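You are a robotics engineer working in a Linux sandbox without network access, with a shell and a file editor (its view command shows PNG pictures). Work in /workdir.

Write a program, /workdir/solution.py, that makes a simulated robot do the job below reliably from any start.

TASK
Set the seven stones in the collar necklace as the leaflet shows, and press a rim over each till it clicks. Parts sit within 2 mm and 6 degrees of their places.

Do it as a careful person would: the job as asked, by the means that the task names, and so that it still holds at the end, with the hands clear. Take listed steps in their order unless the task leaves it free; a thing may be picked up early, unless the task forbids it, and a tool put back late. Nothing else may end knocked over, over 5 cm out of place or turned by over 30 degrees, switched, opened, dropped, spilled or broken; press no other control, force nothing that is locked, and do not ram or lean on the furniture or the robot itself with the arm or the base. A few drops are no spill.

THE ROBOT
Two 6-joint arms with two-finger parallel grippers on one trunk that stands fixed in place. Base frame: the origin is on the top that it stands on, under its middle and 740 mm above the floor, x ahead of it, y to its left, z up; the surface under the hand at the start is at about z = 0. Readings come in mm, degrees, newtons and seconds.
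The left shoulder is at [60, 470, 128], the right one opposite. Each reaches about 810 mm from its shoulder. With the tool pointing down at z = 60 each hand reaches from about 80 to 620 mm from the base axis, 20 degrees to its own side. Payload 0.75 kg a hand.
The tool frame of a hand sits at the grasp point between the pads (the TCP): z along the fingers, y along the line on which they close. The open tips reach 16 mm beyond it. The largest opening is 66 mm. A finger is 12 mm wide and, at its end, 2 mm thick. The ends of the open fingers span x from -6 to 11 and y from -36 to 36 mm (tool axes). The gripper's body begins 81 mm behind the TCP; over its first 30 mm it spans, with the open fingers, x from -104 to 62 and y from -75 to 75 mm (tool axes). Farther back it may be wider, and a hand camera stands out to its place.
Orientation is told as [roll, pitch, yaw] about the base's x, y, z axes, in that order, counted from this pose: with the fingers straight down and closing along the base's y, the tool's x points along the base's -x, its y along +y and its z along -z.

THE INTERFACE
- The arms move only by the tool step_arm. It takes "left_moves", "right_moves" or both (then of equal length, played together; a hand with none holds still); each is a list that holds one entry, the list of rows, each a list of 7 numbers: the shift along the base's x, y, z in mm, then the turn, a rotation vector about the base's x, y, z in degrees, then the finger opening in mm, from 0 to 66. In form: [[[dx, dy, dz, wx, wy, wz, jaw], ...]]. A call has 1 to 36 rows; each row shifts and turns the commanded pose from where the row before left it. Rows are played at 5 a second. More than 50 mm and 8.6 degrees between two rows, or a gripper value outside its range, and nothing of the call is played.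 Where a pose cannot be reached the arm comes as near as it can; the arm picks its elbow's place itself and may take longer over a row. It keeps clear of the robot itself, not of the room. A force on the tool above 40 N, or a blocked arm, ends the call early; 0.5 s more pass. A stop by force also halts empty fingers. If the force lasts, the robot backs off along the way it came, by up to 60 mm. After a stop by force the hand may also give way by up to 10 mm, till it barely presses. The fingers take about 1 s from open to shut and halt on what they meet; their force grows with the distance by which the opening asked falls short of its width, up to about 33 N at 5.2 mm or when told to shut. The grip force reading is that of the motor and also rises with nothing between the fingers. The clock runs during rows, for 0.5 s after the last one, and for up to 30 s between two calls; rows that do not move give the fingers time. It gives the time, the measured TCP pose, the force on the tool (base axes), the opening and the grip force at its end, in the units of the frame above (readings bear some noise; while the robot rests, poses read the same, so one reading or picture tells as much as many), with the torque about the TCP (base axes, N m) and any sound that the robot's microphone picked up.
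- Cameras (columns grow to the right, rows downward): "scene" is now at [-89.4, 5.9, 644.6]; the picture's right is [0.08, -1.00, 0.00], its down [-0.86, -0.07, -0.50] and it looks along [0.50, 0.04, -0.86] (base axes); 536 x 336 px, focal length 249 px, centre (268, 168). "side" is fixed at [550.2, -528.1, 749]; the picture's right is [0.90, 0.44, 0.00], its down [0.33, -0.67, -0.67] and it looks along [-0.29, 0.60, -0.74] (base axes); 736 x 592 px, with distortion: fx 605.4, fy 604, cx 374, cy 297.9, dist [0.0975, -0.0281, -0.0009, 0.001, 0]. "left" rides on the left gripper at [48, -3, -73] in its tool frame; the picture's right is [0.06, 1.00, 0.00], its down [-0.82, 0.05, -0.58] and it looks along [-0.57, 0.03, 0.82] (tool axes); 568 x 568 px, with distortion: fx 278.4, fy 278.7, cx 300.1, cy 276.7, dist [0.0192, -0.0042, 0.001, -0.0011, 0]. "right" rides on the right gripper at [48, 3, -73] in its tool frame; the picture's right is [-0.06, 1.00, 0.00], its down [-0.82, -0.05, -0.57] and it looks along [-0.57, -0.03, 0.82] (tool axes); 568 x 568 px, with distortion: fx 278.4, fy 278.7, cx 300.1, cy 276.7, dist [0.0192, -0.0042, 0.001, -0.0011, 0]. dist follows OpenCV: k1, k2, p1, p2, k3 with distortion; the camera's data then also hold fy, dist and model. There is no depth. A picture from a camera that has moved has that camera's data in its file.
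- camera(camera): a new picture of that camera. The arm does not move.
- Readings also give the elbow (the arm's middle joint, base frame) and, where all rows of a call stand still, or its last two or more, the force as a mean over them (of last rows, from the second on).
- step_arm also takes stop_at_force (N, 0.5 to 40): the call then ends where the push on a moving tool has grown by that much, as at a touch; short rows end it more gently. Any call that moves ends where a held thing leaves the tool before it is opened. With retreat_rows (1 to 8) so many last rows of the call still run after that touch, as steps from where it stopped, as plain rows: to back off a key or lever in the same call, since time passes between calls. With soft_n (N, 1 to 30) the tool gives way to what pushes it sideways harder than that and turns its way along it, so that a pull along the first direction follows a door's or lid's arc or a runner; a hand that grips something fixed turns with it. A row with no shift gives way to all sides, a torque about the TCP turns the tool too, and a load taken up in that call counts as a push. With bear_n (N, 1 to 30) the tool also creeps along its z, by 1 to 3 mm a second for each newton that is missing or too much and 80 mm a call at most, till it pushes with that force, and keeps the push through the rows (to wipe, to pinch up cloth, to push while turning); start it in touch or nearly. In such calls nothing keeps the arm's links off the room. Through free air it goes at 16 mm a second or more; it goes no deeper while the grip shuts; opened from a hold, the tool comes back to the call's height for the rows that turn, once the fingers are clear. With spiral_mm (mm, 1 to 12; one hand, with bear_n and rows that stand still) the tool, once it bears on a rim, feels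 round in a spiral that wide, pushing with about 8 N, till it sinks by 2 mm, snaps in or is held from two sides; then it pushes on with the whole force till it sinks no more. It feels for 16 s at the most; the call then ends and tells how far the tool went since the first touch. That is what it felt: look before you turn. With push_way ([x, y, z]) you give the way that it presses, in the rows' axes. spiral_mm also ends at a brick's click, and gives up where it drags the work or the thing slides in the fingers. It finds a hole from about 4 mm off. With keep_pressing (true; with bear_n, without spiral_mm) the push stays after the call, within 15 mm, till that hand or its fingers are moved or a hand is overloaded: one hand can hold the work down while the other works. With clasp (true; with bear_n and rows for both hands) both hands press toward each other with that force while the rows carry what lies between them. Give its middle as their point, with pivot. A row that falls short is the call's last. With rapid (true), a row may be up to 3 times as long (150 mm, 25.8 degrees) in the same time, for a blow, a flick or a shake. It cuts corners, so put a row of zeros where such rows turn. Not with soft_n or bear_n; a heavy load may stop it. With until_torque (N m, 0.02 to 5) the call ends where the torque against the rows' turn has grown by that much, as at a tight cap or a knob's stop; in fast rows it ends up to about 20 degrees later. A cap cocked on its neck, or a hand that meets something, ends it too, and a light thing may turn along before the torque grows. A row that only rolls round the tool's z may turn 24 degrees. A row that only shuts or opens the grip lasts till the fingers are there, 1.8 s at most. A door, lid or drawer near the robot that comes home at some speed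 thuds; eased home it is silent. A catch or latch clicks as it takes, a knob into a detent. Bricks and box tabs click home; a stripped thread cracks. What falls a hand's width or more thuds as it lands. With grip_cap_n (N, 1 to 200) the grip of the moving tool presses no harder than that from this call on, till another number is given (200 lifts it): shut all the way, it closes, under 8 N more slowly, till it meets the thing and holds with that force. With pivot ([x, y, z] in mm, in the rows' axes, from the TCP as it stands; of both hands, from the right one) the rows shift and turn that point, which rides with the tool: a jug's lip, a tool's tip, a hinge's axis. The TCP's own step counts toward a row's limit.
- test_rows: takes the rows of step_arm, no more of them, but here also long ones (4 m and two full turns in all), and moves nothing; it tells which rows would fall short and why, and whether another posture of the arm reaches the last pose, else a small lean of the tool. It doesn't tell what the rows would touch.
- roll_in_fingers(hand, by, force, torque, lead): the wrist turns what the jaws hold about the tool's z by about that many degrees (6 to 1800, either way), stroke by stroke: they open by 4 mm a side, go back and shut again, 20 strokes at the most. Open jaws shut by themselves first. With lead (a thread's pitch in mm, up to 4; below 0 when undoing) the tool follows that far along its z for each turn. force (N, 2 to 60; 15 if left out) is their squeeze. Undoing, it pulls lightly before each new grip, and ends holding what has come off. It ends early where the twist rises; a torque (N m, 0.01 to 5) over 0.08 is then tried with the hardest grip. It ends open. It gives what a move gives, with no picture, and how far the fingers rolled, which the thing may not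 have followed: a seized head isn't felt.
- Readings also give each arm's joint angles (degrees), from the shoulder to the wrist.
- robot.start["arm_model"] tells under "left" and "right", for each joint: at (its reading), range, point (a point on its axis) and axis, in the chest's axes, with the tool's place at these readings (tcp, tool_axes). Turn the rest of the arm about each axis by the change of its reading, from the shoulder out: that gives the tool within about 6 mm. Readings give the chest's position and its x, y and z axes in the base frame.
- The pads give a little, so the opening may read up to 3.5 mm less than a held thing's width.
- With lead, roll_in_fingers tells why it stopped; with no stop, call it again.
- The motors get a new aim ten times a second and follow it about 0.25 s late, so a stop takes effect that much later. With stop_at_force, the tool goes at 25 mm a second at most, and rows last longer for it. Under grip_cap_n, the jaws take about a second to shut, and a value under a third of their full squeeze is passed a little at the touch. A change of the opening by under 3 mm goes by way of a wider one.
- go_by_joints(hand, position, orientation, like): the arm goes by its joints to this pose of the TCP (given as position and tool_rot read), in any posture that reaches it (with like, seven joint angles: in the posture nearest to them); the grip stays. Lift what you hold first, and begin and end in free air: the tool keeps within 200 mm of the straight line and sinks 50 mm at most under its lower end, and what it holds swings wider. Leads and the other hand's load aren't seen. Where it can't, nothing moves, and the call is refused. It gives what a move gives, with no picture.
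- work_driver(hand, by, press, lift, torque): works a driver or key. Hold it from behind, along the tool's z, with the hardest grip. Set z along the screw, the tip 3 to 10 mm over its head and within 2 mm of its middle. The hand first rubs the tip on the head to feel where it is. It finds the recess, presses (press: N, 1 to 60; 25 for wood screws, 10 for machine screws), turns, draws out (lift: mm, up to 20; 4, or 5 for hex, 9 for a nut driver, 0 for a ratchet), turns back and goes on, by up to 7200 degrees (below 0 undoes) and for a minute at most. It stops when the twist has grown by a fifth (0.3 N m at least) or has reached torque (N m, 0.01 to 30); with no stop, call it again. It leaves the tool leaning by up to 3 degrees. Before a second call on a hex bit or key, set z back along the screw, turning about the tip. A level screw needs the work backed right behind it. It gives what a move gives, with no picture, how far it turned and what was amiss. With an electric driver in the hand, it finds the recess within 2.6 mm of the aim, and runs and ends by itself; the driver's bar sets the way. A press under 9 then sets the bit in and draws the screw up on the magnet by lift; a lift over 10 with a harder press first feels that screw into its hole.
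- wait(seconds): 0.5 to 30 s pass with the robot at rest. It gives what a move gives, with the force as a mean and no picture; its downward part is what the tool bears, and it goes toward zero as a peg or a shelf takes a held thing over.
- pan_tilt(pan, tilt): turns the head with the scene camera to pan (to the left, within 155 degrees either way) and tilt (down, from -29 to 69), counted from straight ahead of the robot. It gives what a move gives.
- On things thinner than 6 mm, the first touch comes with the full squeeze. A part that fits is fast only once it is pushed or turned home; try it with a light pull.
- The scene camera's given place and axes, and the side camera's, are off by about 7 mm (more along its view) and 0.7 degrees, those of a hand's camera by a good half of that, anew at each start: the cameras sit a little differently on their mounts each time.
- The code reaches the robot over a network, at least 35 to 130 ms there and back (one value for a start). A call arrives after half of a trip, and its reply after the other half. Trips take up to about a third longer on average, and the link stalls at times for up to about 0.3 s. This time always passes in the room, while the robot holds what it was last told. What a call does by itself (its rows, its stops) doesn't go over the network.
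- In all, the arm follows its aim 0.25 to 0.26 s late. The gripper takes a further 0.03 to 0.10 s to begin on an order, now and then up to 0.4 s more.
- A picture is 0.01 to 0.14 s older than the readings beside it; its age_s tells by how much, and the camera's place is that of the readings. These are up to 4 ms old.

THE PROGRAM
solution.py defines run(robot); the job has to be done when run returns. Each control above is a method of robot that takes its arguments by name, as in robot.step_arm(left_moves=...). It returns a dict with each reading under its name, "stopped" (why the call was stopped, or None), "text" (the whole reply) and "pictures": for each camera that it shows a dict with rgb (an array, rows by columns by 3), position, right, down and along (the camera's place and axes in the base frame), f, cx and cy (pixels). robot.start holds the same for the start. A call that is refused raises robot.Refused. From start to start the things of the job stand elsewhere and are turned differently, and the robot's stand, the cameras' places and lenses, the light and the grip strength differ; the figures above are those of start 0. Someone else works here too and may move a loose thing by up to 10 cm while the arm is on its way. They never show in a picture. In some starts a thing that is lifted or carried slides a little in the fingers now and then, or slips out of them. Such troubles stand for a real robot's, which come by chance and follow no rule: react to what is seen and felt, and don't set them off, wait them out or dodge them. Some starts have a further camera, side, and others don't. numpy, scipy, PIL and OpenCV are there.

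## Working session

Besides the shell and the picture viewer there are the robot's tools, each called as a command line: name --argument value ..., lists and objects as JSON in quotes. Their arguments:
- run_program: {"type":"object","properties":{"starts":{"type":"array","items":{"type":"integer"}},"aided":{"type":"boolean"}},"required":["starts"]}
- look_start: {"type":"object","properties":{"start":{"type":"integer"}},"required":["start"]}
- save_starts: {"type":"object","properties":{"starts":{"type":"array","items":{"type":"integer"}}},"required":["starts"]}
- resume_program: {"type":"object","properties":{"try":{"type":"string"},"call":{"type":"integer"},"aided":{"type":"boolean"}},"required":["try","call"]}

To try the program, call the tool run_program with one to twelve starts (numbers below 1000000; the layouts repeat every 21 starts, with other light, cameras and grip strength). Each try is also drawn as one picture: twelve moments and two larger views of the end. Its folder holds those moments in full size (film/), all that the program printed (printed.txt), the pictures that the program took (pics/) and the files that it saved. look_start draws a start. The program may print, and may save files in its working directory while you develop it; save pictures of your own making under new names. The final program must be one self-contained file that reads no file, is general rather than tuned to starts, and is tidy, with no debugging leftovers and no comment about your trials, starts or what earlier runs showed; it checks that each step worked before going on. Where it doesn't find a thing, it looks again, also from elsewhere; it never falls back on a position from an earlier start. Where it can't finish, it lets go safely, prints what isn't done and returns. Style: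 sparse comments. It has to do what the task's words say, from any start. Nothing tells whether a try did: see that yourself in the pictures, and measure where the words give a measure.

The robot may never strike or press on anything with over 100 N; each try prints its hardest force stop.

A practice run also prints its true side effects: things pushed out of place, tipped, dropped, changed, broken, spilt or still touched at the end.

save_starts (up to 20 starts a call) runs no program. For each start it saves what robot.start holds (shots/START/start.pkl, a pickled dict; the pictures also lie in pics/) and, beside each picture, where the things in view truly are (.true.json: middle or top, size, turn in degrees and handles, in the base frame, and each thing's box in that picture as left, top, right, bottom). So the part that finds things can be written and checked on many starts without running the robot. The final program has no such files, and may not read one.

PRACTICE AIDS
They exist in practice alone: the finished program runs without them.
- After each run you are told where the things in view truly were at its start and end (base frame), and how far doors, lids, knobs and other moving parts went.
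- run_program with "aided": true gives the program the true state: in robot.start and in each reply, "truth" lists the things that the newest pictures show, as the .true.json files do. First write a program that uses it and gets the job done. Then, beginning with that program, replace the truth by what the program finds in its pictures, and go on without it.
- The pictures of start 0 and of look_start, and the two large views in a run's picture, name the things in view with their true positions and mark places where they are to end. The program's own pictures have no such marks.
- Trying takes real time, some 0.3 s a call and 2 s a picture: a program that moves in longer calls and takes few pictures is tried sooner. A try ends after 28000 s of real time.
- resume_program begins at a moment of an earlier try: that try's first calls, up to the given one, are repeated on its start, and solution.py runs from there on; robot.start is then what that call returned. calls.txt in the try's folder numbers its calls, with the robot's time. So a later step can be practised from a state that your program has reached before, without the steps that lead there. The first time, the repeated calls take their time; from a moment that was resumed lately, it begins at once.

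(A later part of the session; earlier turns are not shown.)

```bash
cd /workdir; cat src/a_geo.py src/b_edge.py
```

```text
"""Sets the seven stones of the collar necklace and presses a rim over each.

Every hand picture is matched to a model of the work board. That tells where the
fingertips truly are, and the soft arms are steered by it. Lengths are in mm, in
the work frame: base axes turned with the board, origin on the table under the block.
"""
import copy
import re
from collections import Counter

import cv2
import numpy as np
from scipy.linalg import block_diag
from scipy.ndimage import gaussian_filter1d
from scipy.spatial.transform import Rotation

DEG = np.pi / 180
UP = np.array([0., 0., 1.])
DOWN = np.diag([-1., 1., -1.])

# Boxes: x from, x to, y from, y to, top.
BOARD = (-105, 185, -300, 300, 8)
MAT = (-101, 181, -296, 296, 8)
BLOCK = (-95, 95, -107.5, 107.5, 32.5)
RAILS = [(x - 6.25, x + 6.25, *ys, 16.2) for x in (-35, 55) for ys in ((120.3, 291.7), (-291.7, -120.3))]
LEAFLET_FOOT = 205

COLLAR_MIDDLE = np.array([12., 0.])
CUP_ANGLES = np.array([66.5, 46.5, 25, 0, -25, -46.5, -66.5]) * DEG
CUPS = COLLAR_MIDDLE + 86 * np.c_[-np.cos(CUP_ANGLES), np.sin(CUP_ANGLES)]
PLATE, RIM_SEAT, CUP_FLOOR, CUP_WALL = 36.9, 37.3, 37.8, 40.36
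RIM_LIP = 4.1

STONES = ['lapis', 'moonstone', 'carnelian', 'turquoise', 'carnelian', 'moonstone', 'lapis']
RIMS = ['small rim', 'small rim', 'medium rim', 'large rim', 'medium rim', 'small rim', 'small rim']
LEAFLET_ORDER = [(i, kinds[i]) for kinds in (STONES, RIMS) for i in (3, 2, 4, 1, 5, 0, 6)]
RADIUS = {'turquoise': 15, 'carnelian': 12.5, 'moonstone': 10, 'lapis': 10,
          'large rim': 18, 'medium rim': 15.5, 'small rim': 13}
HEIGHT = {'turquoise': 12, 'carnelian': 12, 'moonstone': 11, 'lapis': 11,
          'large rim': 8, 'medium rim': 8, 'small rim': 8}

CARRY = 66
REACH = 555
LEVEL = 3 * DEG
TAKE_PITCH, LEAVE_PITCH = 57 * DEG, -77 * DEG
LOOKOUTS = [(-70, 200, 0), (-70, 60, 0), (40, 160, -150), (-70, 270, -160), (60, 330, -80), (-10, 300, 50)]
STIFFNESS = np.array([460, 233, 460, 500, 500, 500]) * 1e3


def turn(v):
    return cv2.Rodrigues(np.asarray(v, float))[0]


def turn_of(R):
    return Rotation.from_matrix(R).as_rotvec()


def norm(v):
    return np.linalg.norm(v, axis=-1)


def soft(x):
    return 1 / (1 + np.exp(-np.clip(x, -30, 30)))


def is_rim(kind):
    return kind in RIMS


def inside(box, p, margin=0):
    x, y = p[..., 0], p[..., 1]
    return (x > box[0] - margin) & (x < box[1] + margin) & (y > box[2] - margin) & (y < box[3] + margin)


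def ground(p):
    """Height of the surface under the places p."""
    z = np.zeros(np.shape(p)[:-1])
    for box in (BOARD, *RAILS, BLOCK):
        z = np.where(inside(box, p), box[4], z)
    return z


def profile(kind):
    """Radius and height along the side of a part."""
    r, h = RADIUS[kind], HEIGHT[kind]
    if is_rim(kind):
        return np.array([[r - .4, 0], [r - .8, h - 1.5], [r - .9, h]])
    a = np.linspace(0, np.pi / 2, 10)
    return np.r_[[[r - .5, 0]], np.c_[(r + .1) * np.cos(a) ** 2, 4 + (h - 5) * np.sin(a)]]


class View:
    """A picture with its camera."""

    def __init__(self, picture):
        self.rgb = picture['rgb'].astype(np.float32)
        self.f = np.array([picture['f'], picture.get('fy', picture['f'])])
        self.centre = np.array([picture['cx'], picture['cy']])
        self.dist = np.array(picture.get('dist', np.zeros(5)), float)
        self.p = np.array(picture['position'], float)
        self.R = Rotation.from_matrix(np.c_[picture['right'], picture['down'], picture['along']]).as_matrix()
        self.free = np.ones(self.rgb.shape[:2], np.uint8)

    def placed(self, p, R):
        view = copy.copy(self)
        view.p, view.R = p, R
        return view

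    def distort(self, u):
        x, y = u[..., 0], u[..., 1]
        k1, k2, p1, p2, k3 = self.dist
        r = np.minimum(x * x + y * y, 3)
        g = 1 + r * (k1 + r * (k2 + r * k3))
        return np.stack([x * g + 2 * p1 * x * y + p2 * (r + 2 * x * x),
                         y * g + 2 * p2 * x * y + p1 * (r + 2 * y * y)], -1)

    def project(self, X):
        X = (X - self.p) @ self.R
        u = np.clip(X[..., :2] / np.maximum(X[..., 2:], 1e-3), -8, 8)
        return self.distort(u) * self.f + self.centre

    def on_plane(self, uv, z):
        u = goal = (uv - self.centre) / self.f
        for _ in range(6):
            u = u + goal - self.distort(u)
        ray = np.concatenate([u, np.ones_like(u[..., :1])], -1) @ self.R.T
        return self.p + ray * ((z - self.p[2]) / ray[..., 2])[..., None]

    def sees(self, uv, border=5):
        rows, columns = self.free.shape
        u, v = np.round(uv[..., 0]).astype(int), np.round(uv[..., 1]).astype(int)
        within = (u >= border) & (u < columns - border) & (v >= border) & (v < rows - border)
        return within & (self.free[np.clip(v, 0, rows - 1), np.clip(u, 0, columns - 1)] > 0)

    def without(self, solids):
        """The same view with the pixels of these convex point sets ruled out."""
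        view = copy.copy(self)
        view.free = self.free.copy()
        for X in solids:
            if ((X - self.p) @ self.R[:, 2]).min() > 5:
                hull = cv2.convexHull(np.round(self.project(X)).astype(np.int32))
                cv2.fillConvexPoly(view.free, hull, 0)
                cv2.polylines(view.free, [hull], True, 0, 5)
        return view


def sample(image, uv):
    flat = uv.reshape(-1, 2).astype(np.float32)
    grid = np.pad(flat, ((0, -len(flat) % 256), (0, 0))).reshape(-1, 256, 2)
    values = cv2.remap(image, grid, None, cv2.INTER_LINEAR, borderMode=cv2.BORDER_REPLICATE)
    return values.reshape(-1, *image.shape[2:])[:len(flat)].reshape(uv.shape[:-1] + image.shape[2:])


# An edge set is (points, tangents, outward directions, looks).

def join(edge_sets):
    return tuple(np.concatenate(column) for column in zip(*edge_sets))


def subset(edges, keep):
    return tuple(column[keep] for column in edges)


def line_edges(a, b, outward, count, look):
    a, b = np.array(a, float), np.array(b, float)
    along = (np.arange(count)[:, None] + .5) / count
    return (a + along * (b - a), np.tile((b - a) / norm(b - a), (count, 1)),
            np.tile(outward, (count, 1)), np.full(count, look))


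def box_edges(box, eye, rounding=0., sign=1):
    """Where a box meets the green mat, seen from the eye."""
    sets = []
    for axis in (0, 1):
        lo, hi = box[2 - 2 * axis] + 2 + rounding, box[3 - 2 * axis] - 2 - rounding
        for side, level in zip((-1, 1), box[2 * axis:2 * axis + 2]):
            ahead = side * (eye[axis] - level)
            z = MAT[4] if ahead > 0 else box[4]
            slant = np.arctan2(abs(ahead), eye[2] - z)
            a, outward = np.zeros(3), np.zeros(3)
            a[axis] = level - side * rounding * (1 - np.cos(slant))
            a[2] = z + np.sign(ahead) * rounding * (1 - np.sin(slant))
            b = a.copy()
            a[1 - axis], b[1 - axis], outward[axis] = lo, hi, side * sign
            sets.append(line_edges(a, b, outward, max(3, int((hi - lo) / 4.5)), 'mat'))
    return join(sets)


def compass(count):
    a = np.arange(count) * 2 * np.pi / count
    return np.c_[np.cos(a), np.sin(a), 0 * a]


def round_edges(side, eye, look, count, hole=False):
    """The outline of a round thing with this side profile about the z axis, or of a hole in it."""
    out = compass(count)
    to_eye = eye - out * side[0, 0] - UP * side[:, 1].mean()
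    extent = side[:, 0] - ((out * to_eye).sum(1) / to_eye[:, 2])[:, None] * side[:, 1]
    corner = side[extent.argmin(1) if hole else extent.argmax(1)]
    return out * corner[:, :1] + UP * corner[:, 1:], np.cross(UP, out), -out if hole else out, np.full(count, look)


def finger_edges(opening):
    """The outline of both fingertips, in tool axes from the middle between them."""
    sets = []
    for side in (1, -1):
        for a, b, outward, count in (((-12.9, 2.1, -22), (-5.3, 0, -1), (-1, -1, 0), 14),
                                     ((-4.2, -.1, 0), (4.2, -.1, 0), (0, -1, 0), 8),
                                     ((5.3, 2.82, -2), (9.3, 11.45, -22), (1, 0, 0), 14)):
            a, b = ((np.add(p, (0, opening / 2, 0))) * (1, side, 1) for p in (a, b))
            sets.append(line_edges(a, b, np.multiply(outward, (1, side, 1)), count, 'finger'))
    return join(sets)


def finger_solids(opening):
    corners = np.array([(-4.9, -.1, 0), (4.9, -.1, 0), (4.9, 2, 0), (-28, 6.5, -64), (-28, 30, -64),
                        (17, 6.5, -60), (18, 28, -60)]) + (0, opening / 2, 0)
    return [corners, corners * (1, -1, 1)]


def gripper_points(opening):
    """Points on the open fingers, the gripper's body, its cameras and the wrist."""
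    fingers = [(x, side * (opening / 2 + y), -h) for h in (0, 3, 7, 12, 18, 26, 36, 55) for side in (1, -1)
               for x in (-5 - .36 * h, 0, 5 + .2 * h) for y in (0, 2 + .43 * h)]
    body = [(x, y, -95) for x in (-35, 25) for y in (-78, -45, 0, 45, 78)]
    cameras = [(x, y, -h) for x, h in ((-70, 120), (-108, 108), (-120, 133), (62, 95)) for y in (-24, 24)]
    return np.r_[fingers, body, cameras, compass(12) * 65 - UP * 214]


def chroma(c):
    """Red and blue against green, as logarithms."""
    c = np.log(c + 6)
    return c[..., 0] - c[..., 1], c[..., 2] - c[..., 1]


def glare(c):
    return soft((c.min(-1) - 180) / 10)


def likeness(kind, c):
    red, blue = chroma(c)
    if kind == 'carnelian':
        return soft((red - .62) / .08)
    if kind == 'lapis':
        return soft((blue - .3) / .08) * soft((.05 - red) / .05)
    if kind == 'turquoise':
        return soft((-red - .5) / .06) * soft((blue + .2) / .04)
    if kind == 'moonstone':
        return soft((.135 - abs(red)) / .03) * soft((blue + .2) / .035) * soft((c.min(-1) - 78) / 12)
    return np.maximum(soft((-blue - .47) / .04), glare(c))


def tint(kind, c):
    """A measure of colour that is higher on this kind of stone than on what lies round it."""
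    red, blue = chroma(c)
    return {'carnelian': red, 'lapis': blue, 'turquoise': blue / 2 - red,
            'moonstone': blue / 2 + np.log(c[..., 2] + 6) / 2}[kind]


def edge_likeness(look, deep, a, b):
    """How well the colours deep inside, just inside (a) and outside (b) suit an edge with this look."""
    (red_a, blue_a), (red_b, blue_b) = chroma(a), chroma(b)
    if look == 'mat':
        return soft((-red_b - .06) / .03) * soft((red_a - .08) / .03)
    if look == 'gold':
        return np.maximum(soft((blue_b - blue_a - .12) / .05), glare(a) * soft(((a - b).sum(-1) - 60) / 15))
    if look == 'floor':
        return soft((red_b - red_a - .024) / .016) * soft((-blue_b - .5) / .1 + 4 * glare(a))
    if look == 'finger':
        return soft((b.max(-1) - a.max(-1) - 15) / 5) * soft((110 - a.max(-1)) / 10)
    inner = np.maximum(tint(look, deep), tint(look, a))
    return soft((inner - tint(look, b) - .15) / .05) * soft((.75 - likeness(look, b)) / .1)


def edge_candidates(view, uv, normal, looks, span):
    """The best few edges along each normal: their offsets in pixels and their merit."""
    t = np.arange(-span - 4, span + 4.01, .5)
    across = np.c_[-normal[:, 1], normal[:, 0]][:, None]
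    at = uv[:, None] + normal[:, None] * t[:, None]
    colours = sum(sample(view.rgb, at + s * across) for s in (-1.2, 0, 1.2)) / 3
    step = 2 * norm(gaussian_filter1d(colours, 1.4, axis=1, order=1))[:, 8:-8]
    colours = gaussian_filter1d(colours, 1., axis=1)
    deep, a, b = colours[:, :-16], colours[:, 4:-12], colours[:, 12:-4]
    contrast = step / (norm(a + b) / 2 + 25)
    peak = np.zeros(step.shape, bool)
    peak[:, 1:-1] = (step[:, 1:-1] > step[:, :-2]) & (step[:, 1:-1] >= step[:, 2:])
    peak &= (contrast > .015) & view.sees(at[:, 8:-8], 2)
    merit = np.zeros(step.shape)
    for look in set(looks):
        these = peak & (looks == look)[:, None]
        merit[these] = edge_likeness(look, deep[these], a[these], b[these])
    merit *= contrast / (contrast + .03)
    shift = np.zeros(step.shape)
    bend = np.maximum(2 * step[:, 1:-1] - step[:, 2:] - step[:, :-2], 1e-6)
    shift[:, 1:-1] = np.clip(.25 * (step[:, 2:] - step[:, :-2]) / bend, -.5, .5)
    best = np.argsort(-merit, axis=1)[:, :4]
    return np.take_along_axis(t[8:-8] + shift, best, 1), np.take_along_axis(merit, best, 1)


class Match:
    """Fits edges to a picture. Each unknown moves the points along one of the modes (points, 3, unknowns)."""

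    def __init__(self, view, edges, spread, modes=np.eye(3)):
        self.modes = np.broadcast_to(modes, (len(edges[0]), 3, len(spread)))
        self.shift = np.zeros(len(spread))
        self.knowledge = np.zeros_like(spread)
        self.weights = np.zeros(0)
        self.hits = self.share = 0
        prior = np.linalg.inv(spread)
        for stage in range(3):
            uv, normal, J, looks = self.linearise(view, edges)
            if len(uv) < 8:
                self.hits = self.share = 0
                return
            blur = np.sqrt(np.percentile(((J @ spread) * J).sum(1), 80))
            span = (int(np.clip(3 * blur + 3, 4, 60)), int(np.clip(blur, 4, 12)), 3)[stage]
            self.offsets, self.merit = edge_candidates(view, uv, normal, looks, span)
            self.offsets += (J @ self.shift)[:, None]
            if stage == 0:
                tries = np.random.default_rng(0).normal(size=(800, len(spread))) @ np.linalg.cholesky(spread).T
                tries[0] = 0
                width = max(1.2, blur * (.3 if len(spread) > 3 else .15))
                tries = tries[np.argsort(-self.score(tries, J, prior, width))[:4]]
                widths = np.geomspace(width, max(1., blur / 12), 10)
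            else:
                tries = [self.shift]
                widths = np.r_[np.geomspace(span / 3, .7, 6), .7, .7]
            tries = np.array([self.settle(d, J, prior, widths) for d in tries])
            self.shift = tries[self.score(tries, J, prior, widths[-1]).argmax()]
        self.uv, self.looks = uv, looks
        self.knowledge = J.T @ (J * self.weights[:, None])
        self.hits = int((self.weights > .4).sum())
        self.share = self.hits / len(uv)

    def linearise(self, view, edges):
        X = edges[0] + self.modes @ self.shift
        uv = view.project(X)
        X, uv, modes, tangent, outward, looks = subset((X, uv, self.modes, *edges[1:]), view.sees(uv))
        slopes = np.stack([view.project(X + e * .01) - uv for e in np.eye(3)], -1) * 100
        along = np.einsum('nij,nj->ni', slopes, tangent)
        normal = np.c_[along[:, 1], -along[:, 0]] / (norm(along)[:, None] + 1e-9)
        J = np.einsum('ni,nij->nj', normal, slopes)
        sign = np.sign((J * outward).sum(1))[:, None]
        return uv, normal * sign, np.einsum('ni,nik->nk', J * sign, modes), looks

    def nearness(self, expected, width):
        return self.merit * np.exp(-.5 * ((self.offsets - expected[..., None]) / width) ** 2)

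    def score(self, tries, J, prior, width):
        fit = np.log1p(5 * self.nearness(tries @ J.T, width).sum(-1)).sum(-1)
        return fit - .5 * ((tries @ prior) * tries).sum(1)

    def settle(self, d, J, prior, widths):
        for width in widths:
            w = self.nearness(J @ d, width)
            w /= w.sum(1, keepdims=True) + .15
            self.weights = w.sum(1)
            d = np.linalg.solve(J.T @ (J * self.weights[:, None]) + prior * 2 * width ** 2,
                                J.T @ (w * self.offsets).sum(1))
        return d


def turning_modes(X, centre, axes):
    return np.stack([np.cross(axis, X - centre) for axis in axes], -1)


def locate_board(view):
    """Place and yaw of the board in the base frame, from its green mat; with the share of it that was seen."""
    cell = 4.
    xs, ys = np.arange(-100, 800, cell), np.arange(-650, 650, cell)
    uv = view.project(np.stack([*np.meshgrid(xs, ys, indexing='ij'), np.full((len(xs), len(ys)), MAT[4])], -1))
    colours = sample(view.rgb, uv)
    red, blue = chroma(colours)
    green = soft((-red - .06) / .04) * soft((-blue + .02) / .04)
    evidence = ((1.3 * green - .3 * soft((colours.max(-1) - 80) / 10) * (1 - green)) * view.sees(uv, 1))
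    span = np.arange(-360, 360.1, cell)
    grid = np.stack(np.meshgrid(span, span, indexing='ij'), -1)
    padded = np.pad(evidence, len(span) // 2).astype(np.float32)
    best = (-np.inf, None, None)
    for yaw in np.arange(-30, 30.1, 1.5) * DEG:
        p = grid @ turn(UP * yaw)[:2, :2]
        pattern = np.where(inside(MAT, p), 1., np.where(inside(MAT, p, 40), -1., 0.))
        pattern[inside(BLOCK, p)] = -1
        scores = cv2.matchTemplate(padded, pattern.astype(np.float32), cv2.TM_CCORR) / (pattern > 0).sum()
        i, j = np.unravel_index(scores.argmax(), scores.shape)
        if scores[i, j] > best[0]:
            best = (scores[i, j], np.array([xs[i], ys[j], 0.]), yaw)
    return best
```

```bash
cd /workdir; cat src/z_dev.py; cat lib.py; ls runs | tail -30
```

```text
import pickle as _pk, time as _time, traceback as _tb, builtins as _bi, sys as _sys
np.set_printoptions(precision=2,suppress=True,linewidth=200)
DROP=1/160
_out=open('dev.txt','w',buffering=1)
def dbg(*a): _bi.print(*a,file=_out)
def print(*a): dbg('PRINT',*a); _bi.print(*a)
class Rec:
    def __init__(s,robot):
        s.r=robot; s.start=robot.start; s.Refused=robot.Refused; s.n=0; s.log=[]; s.truth=robot.start.get('truth'); s.last=robot.start; s.views=[]; s.lessons=[]; s.pics=0
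        s.rng=np.random.default_rng(int(abs(sum(robot.start['left_position']))*1000))
    def __getattr__(s,k):
        f=getattr(s.r,k)
        def g(**a):
            s.n+=1; r=f(**a); s.pics+=k=='camera'
            if r.get('truth'): s.truth=r['truth']
            if 't' in r: s.last=r
            rr=dict(r); rr['pictures']={c:{x:y for x,y in p.items() if x!='rgb'} for c,p in (r.get('pictures') or {}).items()}
            s.log.append((s.n,k,a,rr))
            if k=='step_arm':
                for line in r.get('text','').splitlines():
                    if not line.startswith(('left_','right_','left joints','right joints','chest','head ','t:','stops so')): dbg('   TEXT',s.n,line[:250])
            return r
        return g
    def dump(s,**extra): _pk.dump(dict(log=s.log,views=s.views,lessons=s.lessons,start={k:v for k,v in s.start.items() if k!='pictures'},**extra),open('log.pkl','wb'))
def _wrap(cls,name):
    def deco(g):
        f=getattr(cls,name); setattr(cls,name,lambda self,*a,**k:g(f,self,*a,**k))
    return deco
_M=[None]; _tag=['']; _R=[None]; _J=[None]
@_wrap(Match,'__init__')
def _(f,s,*a,**k):
    f(s,*a,**k)
    if len(s.shift)==9: _M[0]=s
@_wrap(Hand,'locate')
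def _(f,h,view,bench):
    before=h.tips; ok=f(h,view,bench); r=h.robot; m=_M[0]
    dbg(f'  {r.n} look {h.name[0]}','' if ok else 'LOST','tips',h.tips,'yaw %.0f'%(h.yaw/DEG),'lean',h.tool[:2,2]/DEG,'corr',h.tips-before,m.hits,'%.2f'%m.share,'blk',bench.block*[1,1,1/DEG],'op',h.opening)
    r.views.append((r.n,h.name,_tag[0],*h.camera_pose(),h.gain.copy(),h.tips,h.tool,h.opening,h.load().__dict__ if h.held else None,bench.block.copy(),list(bench.filled),[p.__dict__ for p in bench.loose]))
    return ok
@_wrap(Hand,'follow')
def _(f,h,path,jaw=None,learn=True):
    goal=h.pose(path[-1])[0]; d=norm(goal-h.tips); q0=h.q.copy(); n=h.robot.n; f(h,path,jaw,learn); r=h.robot
    if r.n==n: return
    dbg(f'    {r.n} move {h.name[0]} {_sys._getframe(2).f_code.co_name} d={d:.1f} miss',h.tips-goal,'F',r.last[h.name+'_ft_force'],'reach %.0f'%h.distance(goal),'' if learn else 'contact')
    r.lessons.append((r.n,h.name,q0,path[-1],h.q.copy(),learn))
@_wrap(Hand,'play')
def _(f,h,aims,jaws=None):
    r=h.robot
    if DROP and h.held and jaws is None and not h.clicked:
        hit=np.flatnonzero(r.rng.random(len(aims))<DROP)
        if len(hit) and len(aims)>12 and 2<hit[0]<len(aims)-4:
            k=hit[0]; aims=list(aims[:k+3]); aims+=[aims[-1]]*9; jaws=[0]*k+[h.opening+5]*3; jaws+=[0]*(len(aims)-len(jaws))
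            held,h.held=h.held,None; f(h,aims,jaws)
            dbg(f'{r.n} INJECTED DROP {held.kind} tips',h.tips,'op',h.opening)
            if h.opening>2*held.radius-5: h.held=held; raise Trouble('injected: caught again')
            raise Trouble('injected drop')
    return f(h,aims,jaws)
@_wrap(Hand,'press')
def _(f,h,force):
    z=h.tips; f(h,force); dbg(f'    {h.robot.n} PRESS',force,h.tips-z,h.robot.log[-2][3][h.name+'_ft_force'])
@_wrap(Hand,'find_fingers')
def _(f,h):
    ok=f(h); dbg('  fingers',ok,h.lens_from_tips-h.lens+h.TIPS,'gain',h.gain); return ok
@_wrap(Hand,'release')
def _(f,h):
    dbg('  release at',h.load().foot if h.held else None,'tips',h.tips); f(h)
@_wrap(Hand,'hold')
def _(f,h,part):
    f(h,part); dbg('  hold','INV' if part.inverted else '',part.kind,part.foot,'tilt %.0f'%(part.tilt/DEG),'offset',h.held.foot,'op',h.opening,_truth(part))
def _work(t):
    B=next((t for T in [_R[0].start['truth']]+[l[3].get('truth') or [] for l in _R[0].log] for t in T if 'block' in t['name']),dict(centre=(0,0)))
    return np.r_[np.subtract(t['centre'][:2],B['centre'][:2]),t['foot_top_z'][0]]
def _sv(f,b,view,*a,**k):
    f(b,view,*a,**k); dbg('  survey',a[1:],b.filled,[(p.kind[:6],*p.foot.round().astype(int).tolist(),int(p.tilt/DEG)) for p in b.loose])
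    r=_R[0]
    if r.truth:
        T=[(t['name'][:6],_work(t),t['tilt']) for t in r.truth if 'cabo' in t['name'] or 'rim' in t['name']]
        dbg('  truth unknown',[(n,*p.round().astype(int).tolist(),a) for n,p,a in T if a>3 or all(norm((p-q.foot)[:2])>4 for q in b.loose) and all(norm((p-b.seat(i,'lapis'))[:2])>3 or b.filled[i]<=(n in('small ','medium','large ')) for i in range(7))])
_wrap(Bench,'survey')(_sv); _wrap(Bench,'survey_collar')(_sv)
@_wrap(Part,'fitted')
def _(f,p,view,spread):
    r=f(p,view,spread); who=_sys._getframe(2).f_code.co_name
    if who not in('measure','either_way_up','_'): dbg('  fit',who,_tag[0],p.kind,'shift',r[0].foot-p.foot,'share %.2f'%r[1],_truth(p))
    return r
@_wrap(Bench,'either_way_up')
def _(f,b,p,*v):
    r=f(b,p,*v); out=[]
    for q in (p,Part(p.kind,p.foot,p.axes,True) if is_rim(p.kind) else Part(p.kind,[*p.foot[:2],b.height(p.foot)],inverted=True)):
        (a,s),(c,t)=q.fitted(v[0],2.),q.fitted(v[1],3.); out.append('%.2f %.2f d%.1f m%.2f'%(s,t,norm(a.foot-c.foot),s+t-min(6,norm(a.foot-c.foot))/5+q.tilt))
    dbg('  WAYUP',p.kind,p.foot.round(),'mt%.0f'%(p.tilt/DEG),'INV' if r.inverted else 'UP',out,_truth(r)); return r
def _truth(p):
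    r=_R[0]
    if not r.truth: return ''
    c=[(_work(t),t['tilt']) for t in r.truth if t['name'].replace(' bezel','').startswith(p.kind)]
    if not c: return ''
    c=min(c,key=lambda c:norm(c[0]-p.foot)); return f'truth-model {c[0]-p.foot} tilt {c[1]}'
for _n in('pick','insert','put_down','recover','search','calibrate','inspect_stones','turn_over'):
    @_wrap(Job,_n)
    def _(f,j,*a,_n=_n):
        r=j.robot; _tag[0]=_n; _J[0]=j
        if _n!='search': dbg(f'{r.n} t={r.last["t"]:.0f} {_n.upper()}',*[getattr(x,'name',None) or (f'{x.kind} {x.foot}' if isinstance(x,Part) else x) for x in a],j.bench.seat(a[1],a[0].held.kind) if _n=='insert' else '')
        return f(j,*a)
_run=run
def run(robot):
    _R[0]=robot=Rec(robot); t=_time.time()
    try: _run(robot)
    except Exception: print(_tb.format_exc())
    finally: robot.dump(); print('END calls',robot.n,'pics',robot.pics,'sim %.0f'%robot.last['t'],'real %.0f'%(_time.time()-t),'cpu %.0f'%_time.process_time())
import pickle,json,time,glob
import os
exec(''.join(open(f).read() for f in sorted(glob.glob('/workdir/src/[a-y]_*.py'))))
np.set_printoptions(precision=2,suppress=True,linewidth=200)
def save(n,im): cv2.imwrite('/workdir/pics/'+n,np.ascontiguousarray(np.clip(im,0,255).astype(np.uint8)[...,::-1]))
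def mk(d):
    v=View.__new__(View); v.__dict__=d; return v
def short(n): return n.replace(' cabochon','').replace(' bezel','')
def grid(ims,cols):
    ims=list(ims)
    while len(ims)%cols: ims.append(ims[0]*0)
    return np.vstack([np.hstack(ims[i:i+cols]) for i in range(0,len(ims),cols)])
def loadrun(run):
    D=pickle.load(open(f'/workdir/runs/{run}/log.pkl','rb'))
    files=sorted((f for f in glob.glob(f'/workdir/runs/{run}/pics/*.png') if not os.path.basename(f).startswith('000')),key=lambda f:int(os.path.basename(f).split('_')[0]))
    cams=[(n,r) for n,k,a,r in D['log'] if r.get('pictures')]
    assert len(files)==len(cams),(len(files),len(cams))
    D['file']={n:f for (n,r),f in zip(cams,files)}; D['reply']={n:r for n,k,a,r in D['log']}
    return D
def viewof(D,rec):
    n,h,tag,p,R,gain,tips,tool,opening=rec[:9]
    pic=dict(D['reply'][n]['pictures'][h]); pic['rgb']=cv2.imread(D['file'][n])[...,::-1]
    v=View(pic); v.rgb*=gain
    v=v.placed(p,R)
    return v.without(s@tool.T+tips for s in finger_solids(opening)) if h!='scene' else v
def zoom(v,X,half=70,s=3,pts=(),text='',gamma=.8):
    c=np.round(v.project(np.array(X,float))).astype(int)
    im=np.pad(v.rgb,((400,400),(400,400),(0,0)))[c[1]+400-half:c[1]+400+half,c[0]+400-half:c[0]+400+half]
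    im=cv2.resize(255*(np.clip(im,0,255)/255)**gamma,None,fx=s,fy=s,interpolation=cv2.INTER_CUBIC)
    im=np.ascontiguousarray(np.clip(im,0,255).astype(np.uint8))
    for uv,col in pts:
        for u in uv: cv2.circle(im,tuple(np.int32((u-c+half+.5)*s*8-4)),9,col,-1,cv2.LINE_AA,3)
    im=np.ascontiguousarray(im[::-1,::-1]); cv2.putText(im,text,(3,14),0,.45,(255,255,0),1,cv2.LINE_AA); return im
016_start66
017_start53
017_start58
017_start61
017_start65
017_start67
017_start68
017_start69
017_start70
017_start71
017_start72
017_start73
017_start74
018_start0
019_start0
020_start0
020_start3
020_start7
021_start55
021_start56
021_start57
021_start63
021_start64
021_start66
021_start70
021_start73
021_start75
021_start76
021_start77
021_start78
```

```bash
cd /workdir; for s in 55 75 76; do echo == $s; grep -nE "PRINT|INJECT|TEXT" runs/021_start$s/dev.txt | grep -v "snap\|sounds" | cut -c1-220 | head -40; done
```

```text
== 55
96:78 INJECTED DROP moonstone tips [-44.18  81.52  65.97] op 0.0
97:PRINT injected drop
111:   TEXT 87 stopped in row 5 (left hand): the force on the tool passed its limit at 51 N (the readings are from after the stop); the commanded pose is now the measured one
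112:PRINT the left arm was stopped: stopped in row 5 (left hand): the force on the tool passed its limit at 51 N (the readings are from after the stop); the commanded pose is now the measured one
125:   TEXT 95 stopped in row 5 (left hand): the force on the tool passed its limit at 48 N (the readings are from after the stop); the commanded pose is now the measured one
126:PRINT the left arm was stopped: stopped in row 5 (left hand): the force on the tool passed its limit at 48 N (the readings are from after the stop); the commanded pose is now the measured one
312:PRINT the left hand does not settle
406:PRINT the left hand does not settle
497:PRINT the left hand does not settle
529:PRINT the moonstone is no longer where it was
620:PRINT the left hand does not settle
652:PRINT the moonstone is no longer where it was
746:PRINT the left hand does not settle
825:PRINT the moonstone is no longer where it was
919:PRINT the left hand does not settle
1010:PRINT the fingers did not close on a moonstone
1098:PRINT the fingers did not close on a moonstone
1185:PRINT the fingers did not close on a moonstone
1193:PRINT the moonstone for cup 6 cannot be found or set
1195:PRINT Not done (cups counted from the left): moonstone at cup 6, lapis at cup 1, lapis at cup 7, large rim at cup 4, medium rim at cup 3, medium rim at cup 5, small rim at cup 2, small rim at cup 6, small rim at cup
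1196:PRINT END calls 768 pics 241 sim 2278 real 3016 cpu 294
== 75
154:124 INJECTED DROP lapis tips [-24.42 -45.13  66.95] op 0.0
155:PRINT injected drop
187:PRINT the lapis does not sit in its place
204:PRINT the fingers did not close on a lapis
344:250 INJECTED DROP medium rim tips [ -13.2  -135.69   67.22] op 0.0
345:PRINT injected drop
382:276 INJECTED DROP medium rim tips [-60.09 -37.18  62.99] op 0.0
383:PRINT injected drop
495:364 INJECTED DROP small rim tips [-22.29 -81.63  60.71] op 0.0
496:PRINT injected drop
521:PRINT the right hand does not settle
539:PRINT the fingers did not close on a small rim
567:PRINT the right hand does not settle
594:PRINT the right hand does not settle
674:PRINT the fingers did not close on a small rim
756:PRINT the fingers did not close on a small rim
839:PRINT the fingers did not close on a small rim
930:PRINT the right hand does not settle
1023:PRINT the right hand does not settle
1101:PRINT the small rim is no longer where it was
1179:PRINT the small rim is no longer where it was
1186:PRINT the small rim for cup 7 cannot be found or set
1188:PRINT Not done (cups counted from the left): small rim at cup 7
1189:PRINT END calls 805 pics 233 sim 2220 real 2988 cpu 201
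== 76
303:PRINT the small rim did not click
381:310 INJECTED DROP small rim tips [-76.34  25.17  67.17] op 0.0
382:PRINT injected drop
421:PRINT the small rim is no longer where it was
459:PRINT the small rim is no longer where it was
537:PRINT the small rim is no longer where it was
620:PRINT the fingers did not close on a small rim
701:PRINT the fingers did not close on a small rim
786:PRINT the fingers did not close on a small rim
1034:PRINT the small rim is no longer where it was
1112:PRINT the small rim is no longer where it was
1190:PRINT the small rim is no longer where it was
1268:PRINT the small rim is no longer where it was
1352:PRINT the fingers did not close on a small rim
1438:PRINT the fingers did not close on a small rim
1525:PRINT the fingers did not close on a small rim
1605:PRINT the small rim is no longer where it was
1683:PRINT the small rim is no longer where it was
1761:PRINT the small rim is no longer where it was
1839:PRINT the small rim is no longer where it was
1923:PRINT the fingers did not close on a small rim
1931:PRINT the small rim for cup 7 cannot be found or set
1933:PRINT Not done (cups counted from the left): small rim at cup 7
1934:PRINT END calls 1268 pics 408 sim 3788 real 4441 cpu 361
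```

```bash
cd /workdir; for s in 56 57 63 64 66 70 73 77 78; do echo == $s; grep -E "PRINT|INJECT|TURN_OVER" runs/021_start$s/dev.txt | cut -c1-160 | head -24; done
```

```text
== 56
35 INJECTED DROP turquoise tips [-7.3  30.5  67.49] op 0.0
PRINT injected drop
155 INJECTED DROP lapis tips [-28.67 199.22  65.67] op 0.0
PRINT injected drop
229 INJECTED DROP medium rim tips [  45.36 -251.27   65.85] op 0.0
PRINT injected drop
PRINT All stones and rims are set.
PRINT END calls 326 pics 79 sim 681 real 1196 cpu 33
== 57
138 INJECTED DROP large rim tips [ -52.58 -138.94   65.61] op 0.0
PRINT injected drop
PRINT the left arm was stopped: stopped in row 34 (left hand): the held thing left the tool; the commanded pose is now the measured one
PRINT the small rim is no longer where it was
PRINT All stones and rims are set.
PRINT END calls 318 pics 87 sim 694 real 1194 cpu 34
== 63
47 INJECTED DROP carnelian tips [ 25.2  116.31  66.72] op 0.0
PRINT injected drop
182 INJECTED DROP medium rim tips [  43.72 -125.39   66.03] op 0.0
PRINT injected drop
224 INJECTED DROP small rim tips [-47.5   57.39  64.97] op 0.0
PRINT injected drop
PRINT All stones and rims are set.
PRINT END calls 313 pics 83 sim 670 real 1163 cpu 35
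== 64
PRINT the turquoise is no longer where it was
PRINT All stones and rims are set.
PRINT END calls 281 pics 74 sim 598 real 1120 cpu 27
== 66
110 INJECTED DROP lapis tips [-24.3  103.05  65.82] op 0.0
PRINT injected drop
124 t=244 TURN_OVER left 
187 INJECTED DROP large rim tips [ -37.49 -146.06   64.83] op 0.0
PRINT injected drop
PRINT the medium rim slipped out of the fingers
256 t=558 TURN_OVER left 
330 INJECTED DROP small rim tips [-49.52  61.78  65.62] op 0.0
PRINT injected drop
PRINT the fingers did not close on a small rim
PRINT the fingers did not close on a small rim
PRINT All stones and rims are set.
PRINT END calls 587 pics 158 sim 1502 real 2145 cpu 115
== 70
255 INJECTED DROP small rim tips [-23.33  77.39  58.72] op 0.0
PRINT injected drop
PRINT All stones and rims are set.
PRINT END calls 346 pics 94 sim 827 real 1382 cpu 49
== 73
PRINT All stones and rims are set.
PRINT END calls 284 pics 72 sim 627 real 1147 cpu 24
== 77
115 INJECTED DROP moonstone tips [-30.05 -16.88  65.65] op 0.0
PRINT injected drop
PRINT All stones and rims are set.
PRINT END calls 312 pics 76 sim 648 real 1203 cpu 27
== 78
126 INJECTED DROP lapis tips [-22.47 -61.76  66.81] op 0.0
PRINT injected drop
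169 INJECTED DROP large rim tips [-77.08  -0.56  69.17] op 0.0
PRINT injected drop
180 t=369 TURN_OVER left 
196 INJECTED DROP large rim tips [-71.78  83.74  72.88] op 0.0
PRINT injected drop
208 t=438 TURN_OVER left 
255 INJECTED DROP medium rim tips [-94.2  -95.36  65.17] op 0.0
PRINT injected drop
267 t=588 TURN_OVER left 
345 INJECTED DROP small rim tips [-48.33  61.93  67.06] op 0.0
PRINT injected drop
PRINT the fingers did not close on a small rim
530 INJECTED DROP small rim tips [-23.09 -79.41  62.81] op 0.0
PRINT injected drop
542 t=1348 TURN_OVER right 
PRINT All stones and rims are set.
PRINT END calls 581 pics 153 sim 1450 real 2140 cpu 99
```

```bash
cd /workdir; awk '/^330 INJ/{f=1} f' runs/021_start66/dev.txt | grep -E "PICK|PRINT|survey|truth unk|INSERT|PUT_DOWN|hold|WAYUP|RECOVER" | cut -c1-230 | uniq | head -70
```

```text
PRINT injected drop
330 t=748 RECOVER left 1 
  survey () [1, 1, 2, 2, 2, 1, 1] [('small ', -35, -183, 16, 0), ('small ', -35, -229, 16, 0), ('small ', -35, -275, 16, 0), ('lapis', -15, 121, 8, 0)]
  truth unknown [('small ', -52, 54, 45, 8)]
  survey () [1, 1, 2, 2, 2, 1, 1] [('small ', -35, -183, 16, 0), ('small ', -35, -229, 16, 0), ('small ', -35, -275, 16, 0), ('lapis', -15, 121, 8, 0)]
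  truth unknown [('small ', -52, 54, 45, 8)]
  survey () [1, 1, 2, 2, 2, 1, 1] [('small ', -35, -183, 16, 0), ('small ', -35, -229, 16, 0), ('small ', -35, -275, 16, 0), ('lapis', -15, 121, 8, 0)]
  truth unknown [('small ', -52, 54, 45, 8)]
  survey () [1, 1, 2, 2, 2, 1, 1] [('small ', -35, -183, 16, 0), ('small ', -35, -229, 16, 0), ('small ', -35, -275, 16, 0), ('lapis', -15, 121, 8, 0)]
  truth unknown [('small ', -52, 54, 45, 8)]
  survey () [1, 1, 2, 2, 2, 1, 1] [('small ', -35, -183, 16, 0), ('small ', -35, -229, 16, 0), ('small ', -35, -275, 16, 0), ('lapis', -15, 121, 8, 0)]
  truth unknown [('small ', -52, 54, 45, 8)]
  survey () [1, 1, 2, 2, 2, 1, 1] [('small ', -35, -183, 16, 0), ('small ', -35, -229, 16, 0), ('small ', -35, -275, 16, 0), ('lapis', -15, 121, 8, 0)]
  truth unknown [('small ', -52, 54, 45, 8)]
  survey () [1, 1, 2, 2, 2, 1, 1] [('small ', -35, -183, 16, 0), ('small ', -35, -229, 16, 0), ('small ', -35, -275, 16, 0), ('lapis', -15, 121, 8, 0)]
  truth unknown [('small ', -52, 54, 45, 8)]
  survey () [1, 1, 2, 2, 2, 1, 1] [('small ', -35, -275, 16, 0), ('small ', -35, -183, 16, 0), ('small ', -35, -229, 16, 0), ('lapis', -15, 121, 8, 0)]
  truth unknown [('small ', -52, 54, 45, 8)]
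  survey () [1, 1, 2, 2, 2, 1, 1] [('small ', -35, -275, 16, 0), ('small ', -35, -183, 16, 0), ('small ', -35, -229, 16, 0), ('lapis', -15, 121, 8, 0)]
  truth unknown [('small ', -52, 54, 45, 8)]
  survey () [1, 1, 2, 2, 2, 1, 1] [('small ', -35, -275, 16, 0), ('small ', -35, -183, 16, 0), ('small ', -35, -229, 16, 0), ('lapis', -15, 121, 8, 0)]
  truth unknown [('small ', -52, 54, 45, 8)]
  survey () [1, 1, 2, 2, 2, 1, 1] [('small ', -35, -275, 16, 0), ('small ', -35, -183, 16, 0), ('small ', -35, -229, 16, 0), ('lapis', -15, 121, 8, 0)]
  truth unknown [('small ', -52, 54, 45, 8)]
  survey () [1, 1, 2, 2, 2, 1, 1] [('small ', -35, -275, 16, 0), ('small ', -35, -183, 16, 0), ('small ', -35, -229, 16, 0), ('lapis', -15, 121, 8, 0)]
  truth unknown [('small ', -52, 54, 45, 8)]
  survey () [1, 1, 2, 2, 2, 1, 1] [('small ', -35, -275, 16, 0), ('small ', -35, -183, 16, 0), ('small ', -35, -229, 16, 0), ('lapis', -15, 121, 8, 0)]
  truth unknown [('small ', -52, 54, 45, 8)]
  survey ('small rim',) [1, 1, 2, 2, 2, 1, 1] [('small ', -35, -275, 16, 0), ('small ', -35, -183, 16, 0), ('small ', -35, -229, 16, 0), ('lapis', -15, 121, 8, 0), ('small ', -48, 63, 40, 15)]
  truth unknown [('small ', -52, 54, 45, 8)]
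374 t=906 PICK left small rim [-47.57  63.36  40.36] 
  WAYUP small rim [-48.  63.  41.] mt13 INV ['0.49 0.38 d3.0 m0.49', '0.48 0.38 d1.1 m0.85'] truth-model [-3.85 -9.06  4.25] tilt 8
PRINT the fingers did not close on a small rim
381 t=920 RECOVER left 1 
  survey () [1, 1, 2, 2, 2, 1, 1] [('small ', -35, -275, 16, 0), ('small ', -35, -183, 16, 0), ('small ', -35, -229, 16, 0), ('lapis', -15, 121, 8, 0)]
  truth unknown [('small ', -51, 52, 45, 8)]
  survey () [1, 1, 2, 2, 2, 1, 1] [('small ', -35, -275, 16, 0), ('small ', -35, -229, 16, 0), ('small ', -35, -183, 16, 0), ('lapis', -15, 121, 8, 0)]
  truth unknown [('small ', -51, 52, 45, 8)]
  survey () [1, 1, 2, 2, 2, 1, 1] [('small ', -35, -275, 16, 0), ('small ', -35, -229, 16, 0), ('small ', -35, -183, 16, 0), ('lapis', -15, 121, 8, 0)]
  truth unknown [('small ', -51, 52, 45, 8)]
  survey () [1, 1, 2, 2, 2, 1, 1] [('small ', -35, -275, 16, 0), ('small ', -35, -229, 16, 0), ('small ', -35, -183, 16, 0), ('lapis', -15, 121, 8, 0)]
  truth unknown [('small ', -51, 52, 45, 8)]
  survey () [1, 1, 2, 2, 2, 1, 1] [('small ', -35, -275, 16, 0), ('small ', -35, -229, 16, 0), ('small ', -35, -183, 16, 0), ('lapis', -15, 121, 8, 0)]
  truth unknown [('small ', -51, 52, 45, 8)]
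  survey () [1, 1, 2, 2, 2, 1, 1] [('small ', -35, -275, 16, 0), ('small ', -35, -229, 16, 0), ('small ', -35, -183, 16, 0), ('lapis', -15, 121, 8, 0)]
  truth unknown [('small ', -51, 52, 45, 8)]
  survey () [1, 1, 2, 2, 2, 1, 1] [('small ', -35, -275, 16, 0), ('small ', -35, -229, 16, 0), ('small ', -35, -183, 16, 0), ('lapis', -15, 121, 8, 0)]
  truth unknown [('small ', -51, 52, 45, 8)]
  survey () [1, 1, 2, 2, 2, 1, 1] [('small ', -35, -275, 16, 0), ('small ', -35, -229, 16, 0), ('small ', -35, -183, 16, 0), ('lapis', -15, 121, 8, 0)]
  truth unknown [('small ', -51, 52, 45, 8)]
  survey () [1, 1, 2, 2, 2, 1, 1] [('small ', -35, -275, 16, 0), ('small ', -35, -229, 16, 0), ('small ', -35, -183, 16, 0), ('lapis', -15, 121, 8, 0)]
  truth unknown [('small ', -51, 52, 45, 8)]
  survey () [1, 1, 2, 2, 2, 1, 1] [('small ', -35, -275, 16, 0), ('small ', -35, -229, 16, 0), ('small ', -35, -183, 16, 0), ('lapis', -15, 121, 8, 0)]
  truth unknown [('small ', -51, 52, 45, 8)]
  survey () [1, 1, 2, 2, 2, 1, 1] [('small ', -35, -275, 16, 0), ('small ', -35, -229, 16, 0), ('small ', -35, -183, 16, 0), ('lapis', -15, 121, 8, 0)]
  truth unknown [('small ', -51, 52, 45, 8)]
  survey () [1, 1, 2, 2, 2, 1, 1] [('small ', -35, -275, 16, 0), ('small ', -35, -229, 16, 0), ('small ', -35, -183, 16, 0), ('lapis', -15, 121, 8, 0)]
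  truth unknown [('small ', -51, 52, 45, 8)]
  survey () [1, 1, 2, 2, 2, 1, 1] [('small ', -35, -275, 16, 0), ('small ', -35, -229, 16, 0), ('small ', -35, -183, 16, 0), ('lapis', -15, 121, 8, 0)]
  truth unknown [('small ', -51, 52, 45, 8)]
  survey ('small rim',) [1, 1, 2, 2, 2, 1, 1] [('small ', -35, -275, 16, 0), ('small ', -35, -229, 16, 0), ('small ', -35, -183, 16, 0), ('lapis', -15, 121, 8, 0), ('small ', -47, 63, 40, 19)]
  truth unknown [('small ', -51, 52, 45, 8)]
425 t=1081 PICK left small rim [-47.03  62.95  40.39] 
  WAYUP small rim [-46.  65.  41.] mt22 INV ['0.59 0.34 d2.0 m0.90', '0.51 0.39 d0.7 m1.14'] truth-model [ -3.1  -10.57   3.63] tilt 8
PRINT the fingers did not close on a small rim
432 t=1096 RECOVER left 1 
  survey () [1, 1, 2, 2, 2, 1, 1] [('small ', -35, -275, 16, 0), ('small ', -35, -229, 16, 0), ('small ', -35, -183, 16, 0), ('lapis', -15, 121, 8, 0)]
  truth unknown [('small ', -51, 51, 45, 8)]
  survey () [1, 1, 2, 2, 2, 1, 1] [('small ', -35, -275, 16, 0), ('small ', -35, -229, 16, 0), ('small ', -35, -183, 16, 0), ('lapis', -15, 121, 8, 0)]
  truth unknown [('small ', -51, 51, 45, 8)]
```

```bash
cd /workdir; awk '/^345 INJ/{f=1} f' runs/021_start78/dev.txt | grep -E "PICK|PRINT|survey|truth unk|INSERT|PUT_DOWN|hold|WAYUP|RECOVER" | cut -c1-230 | uniq | head -60
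```

```text
PRINT injected drop
345 t=785 RECOVER left 1 
  survey () [1, 1, 2, 2, 2, 1, 1] [('small ', -35, -183, 16, 0), ('small ', -35, -275, 16, 0), ('small ', -35, -229, 16, 0)]
  truth unknown [('small ', -54, 53, 46, 7)]
  survey () [1, 1, 2, 2, 2, 1, 1] [('small ', -35, -183, 16, 0), ('small ', -35, -275, 16, 0), ('small ', -35, -229, 16, 0)]
  truth unknown [('small ', -54, 53, 46, 7)]
  survey () [1, 1, 2, 2, 2, 1, 1] [('small ', -35, -183, 16, 0), ('small ', -35, -275, 16, 0), ('small ', -35, -229, 16, 0)]
  truth unknown [('small ', -54, 53, 46, 7)]
  survey () [1, 1, 2, 2, 2, 1, 1] [('small ', -35, -183, 16, 0), ('small ', -35, -275, 16, 0), ('small ', -35, -229, 16, 0)]
  truth unknown [('small ', -54, 53, 46, 7)]
  survey () [1, 1, 2, 2, 2, 1, 1] [('small ', -35, -183, 16, 0), ('small ', -35, -275, 16, 0), ('small ', -35, -229, 16, 0)]
  truth unknown [('small ', -54, 53, 46, 7)]
  survey () [1, 1, 2, 2, 2, 1, 1] [('small ', -35, -183, 16, 0), ('small ', -35, -275, 16, 0), ('small ', -35, -229, 16, 0)]
  truth unknown [('small ', -54, 53, 46, 7)]
  survey () [1, 1, 2, 2, 2, 1, 1] [('small ', -35, -183, 16, 0), ('small ', -35, -275, 16, 0), ('small ', -35, -229, 16, 0)]
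  truth unknown [('small ', -54, 53, 46, 7)]
  survey () [1, 1, 2, 2, 2, 1, 1] [('small ', -35, -275, 16, 0), ('small ', -35, -229, 16, 0), ('small ', -35, -183, 16, 0)]
  truth unknown [('small ', -54, 53, 46, 7)]
  survey () [1, 1, 2, 2, 2, 1, 1] [('small ', -35, -275, 16, 0), ('small ', -35, -229, 16, 0), ('small ', -35, -183, 16, 0)]
  truth unknown [('small ', -54, 53, 46, 7)]
  survey () [1, 1, 2, 2, 2, 1, 1] [('small ', -35, -275, 16, 0), ('small ', -35, -229, 16, 0), ('small ', -35, -183, 16, 0)]
  truth unknown [('small ', -54, 53, 46, 7)]
  survey () [1, 1, 2, 2, 2, 1, 1] [('small ', -35, -275, 16, 0), ('small ', -35, -229, 16, 0), ('small ', -35, -183, 16, 0)]
  truth unknown [('small ', -54, 53, 46, 7)]
  survey () [1, 1, 2, 2, 2, 1, 1] [('small ', -35, -275, 16, 0), ('small ', -35, -229, 16, 0), ('small ', -35, -183, 16, 0)]
  truth unknown [('small ', -54, 53, 46, 7)]
  survey () [1, 1, 2, 2, 2, 1, 1] [('small ', -35, -275, 16, 0), ('small ', -35, -229, 16, 0), ('small ', -35, -183, 16, 0)]
  truth unknown [('small ', -54, 53, 46, 7)]
  survey ('small rim',) [1, 1, 2, 2, 2, 1, 1] [('small ', -35, -275, 16, 0), ('small ', -35, -229, 16, 0), ('small ', -35, -183, 16, 0), ('small ', -47, 64, 41, 8)]
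  truth unknown [('small ', -54, 53, 46, 7)]
389 t=942 PICK left small rim [-47.3   63.71  40.75] 
  WAYUP small rim [-47.  64.  41.] mt9 INV ['0.52 0.43 d4.0 m0.29', '0.44 0.45 d0.9 m0.86'] truth-model [ -5.91 -10.18   5.21] tilt 7
PRINT the fingers did not close on a small rim
395 t=954 RECOVER left 1 
  survey () [1, 1, 2, 2, 2, 1, 1] [('small ', -35, -275, 16, 0), ('small ', -35, -229, 16, 0), ('small ', -35, -183, 16, 0)]
  truth unknown [('small ', -51, 52, 45, 8)]
  survey () [1, 1, 2, 2, 2, 1, 1] [('small ', -35, -275, 16, 0), ('small ', -35, -229, 16, 0), ('small ', -35, -183, 16, 0)]
  truth unknown [('small ', -51, 52, 45, 8)]
  survey () [1, 1, 2, 2, 2, 1, 1] [('small ', -35, -275, 16, 0), ('small ', -35, -229, 16, 0), ('small ', -35, -183, 16, 0)]
  truth unknown [('small ', -51, 52, 45, 8)]
  survey () [1, 1, 2, 2, 2, 1, 1] [('small ', -35, -275, 16, 0), ('small ', -35, -229, 16, 0), ('small ', -35, -183, 16, 0)]
  truth unknown [('small ', -51, 52, 45, 8)]
  survey () [1, 1, 2, 2, 2, 1, 1] [('small ', -35, -275, 16, 0), ('small ', -35, -229, 16, 0), ('small ', -35, -183, 16, 0)]
  truth unknown [('small ', -51, 52, 45, 8)]
  survey () [1, 1, 2, 2, 2, 1, 1] [('small ', -35, -275, 16, 0), ('small ', -35, -229, 16, 0), ('small ', -35, -183, 16, 0)]
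  truth unknown [('small ', -51, 52, 45, 8)]
  survey () [1, 1, 2, 2, 2, 1, 1] [('small ', -35, -275, 16, 0), ('small ', -35, -229, 16, 0), ('small ', -35, -183, 16, 0)]
  truth unknown [('small ', -51, 52, 45, 8)]
  survey () [1, 1, 2, 2, 2, 1, 1] [('small ', -35, -275, 16, 0), ('small ', -35, -229, 16, 0), ('small ', -35, -183, 16, 0)]
  truth unknown [('small ', -51, 52, 45, 8)]
  survey () [1, 1, 2, 2, 2, 1, 1] [('small ', -35, -275, 16, 0), ('small ', -35, -229, 16, 0), ('small ', -35, -183, 16, 0)]
  truth unknown [('small ', -51, 52, 45, 8)]
  survey () [1, 1, 2, 2, 2, 1, 1] [('small ', -35, -275, 16, 0), ('small ', -35, -229, 16, 0), ('small ', -35, -183, 16, 0)]
  truth unknown [('small ', -51, 52, 45, 8)]
  survey () [1, 1, 2, 2, 2, 1, 1] [('small ', -35, -275, 16, 0), ('small ', -35, -229, 16, 0), ('small ', -35, -183, 16, 0)]
  truth unknown [('small ', -51, 52, 45, 8)]
  survey () [1, 1, 2, 2, 2, 1, 1] [('small ', -35, -275, 16, 0), ('small ', -35, -229, 16, 0), ('small ', -35, -183, 16, 0)]
  truth unknown [('small ', -51, 52, 45, 8)]
  survey () [1, 1, 2, 2, 2, 1, 1] [('small ', -35, -275, 16, 0), ('small ', -35, -229, 16, 0), ('small ', -35, -183, 16, 0)]
  truth unknown [('small ', -51, 52, 45, 8)]
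```

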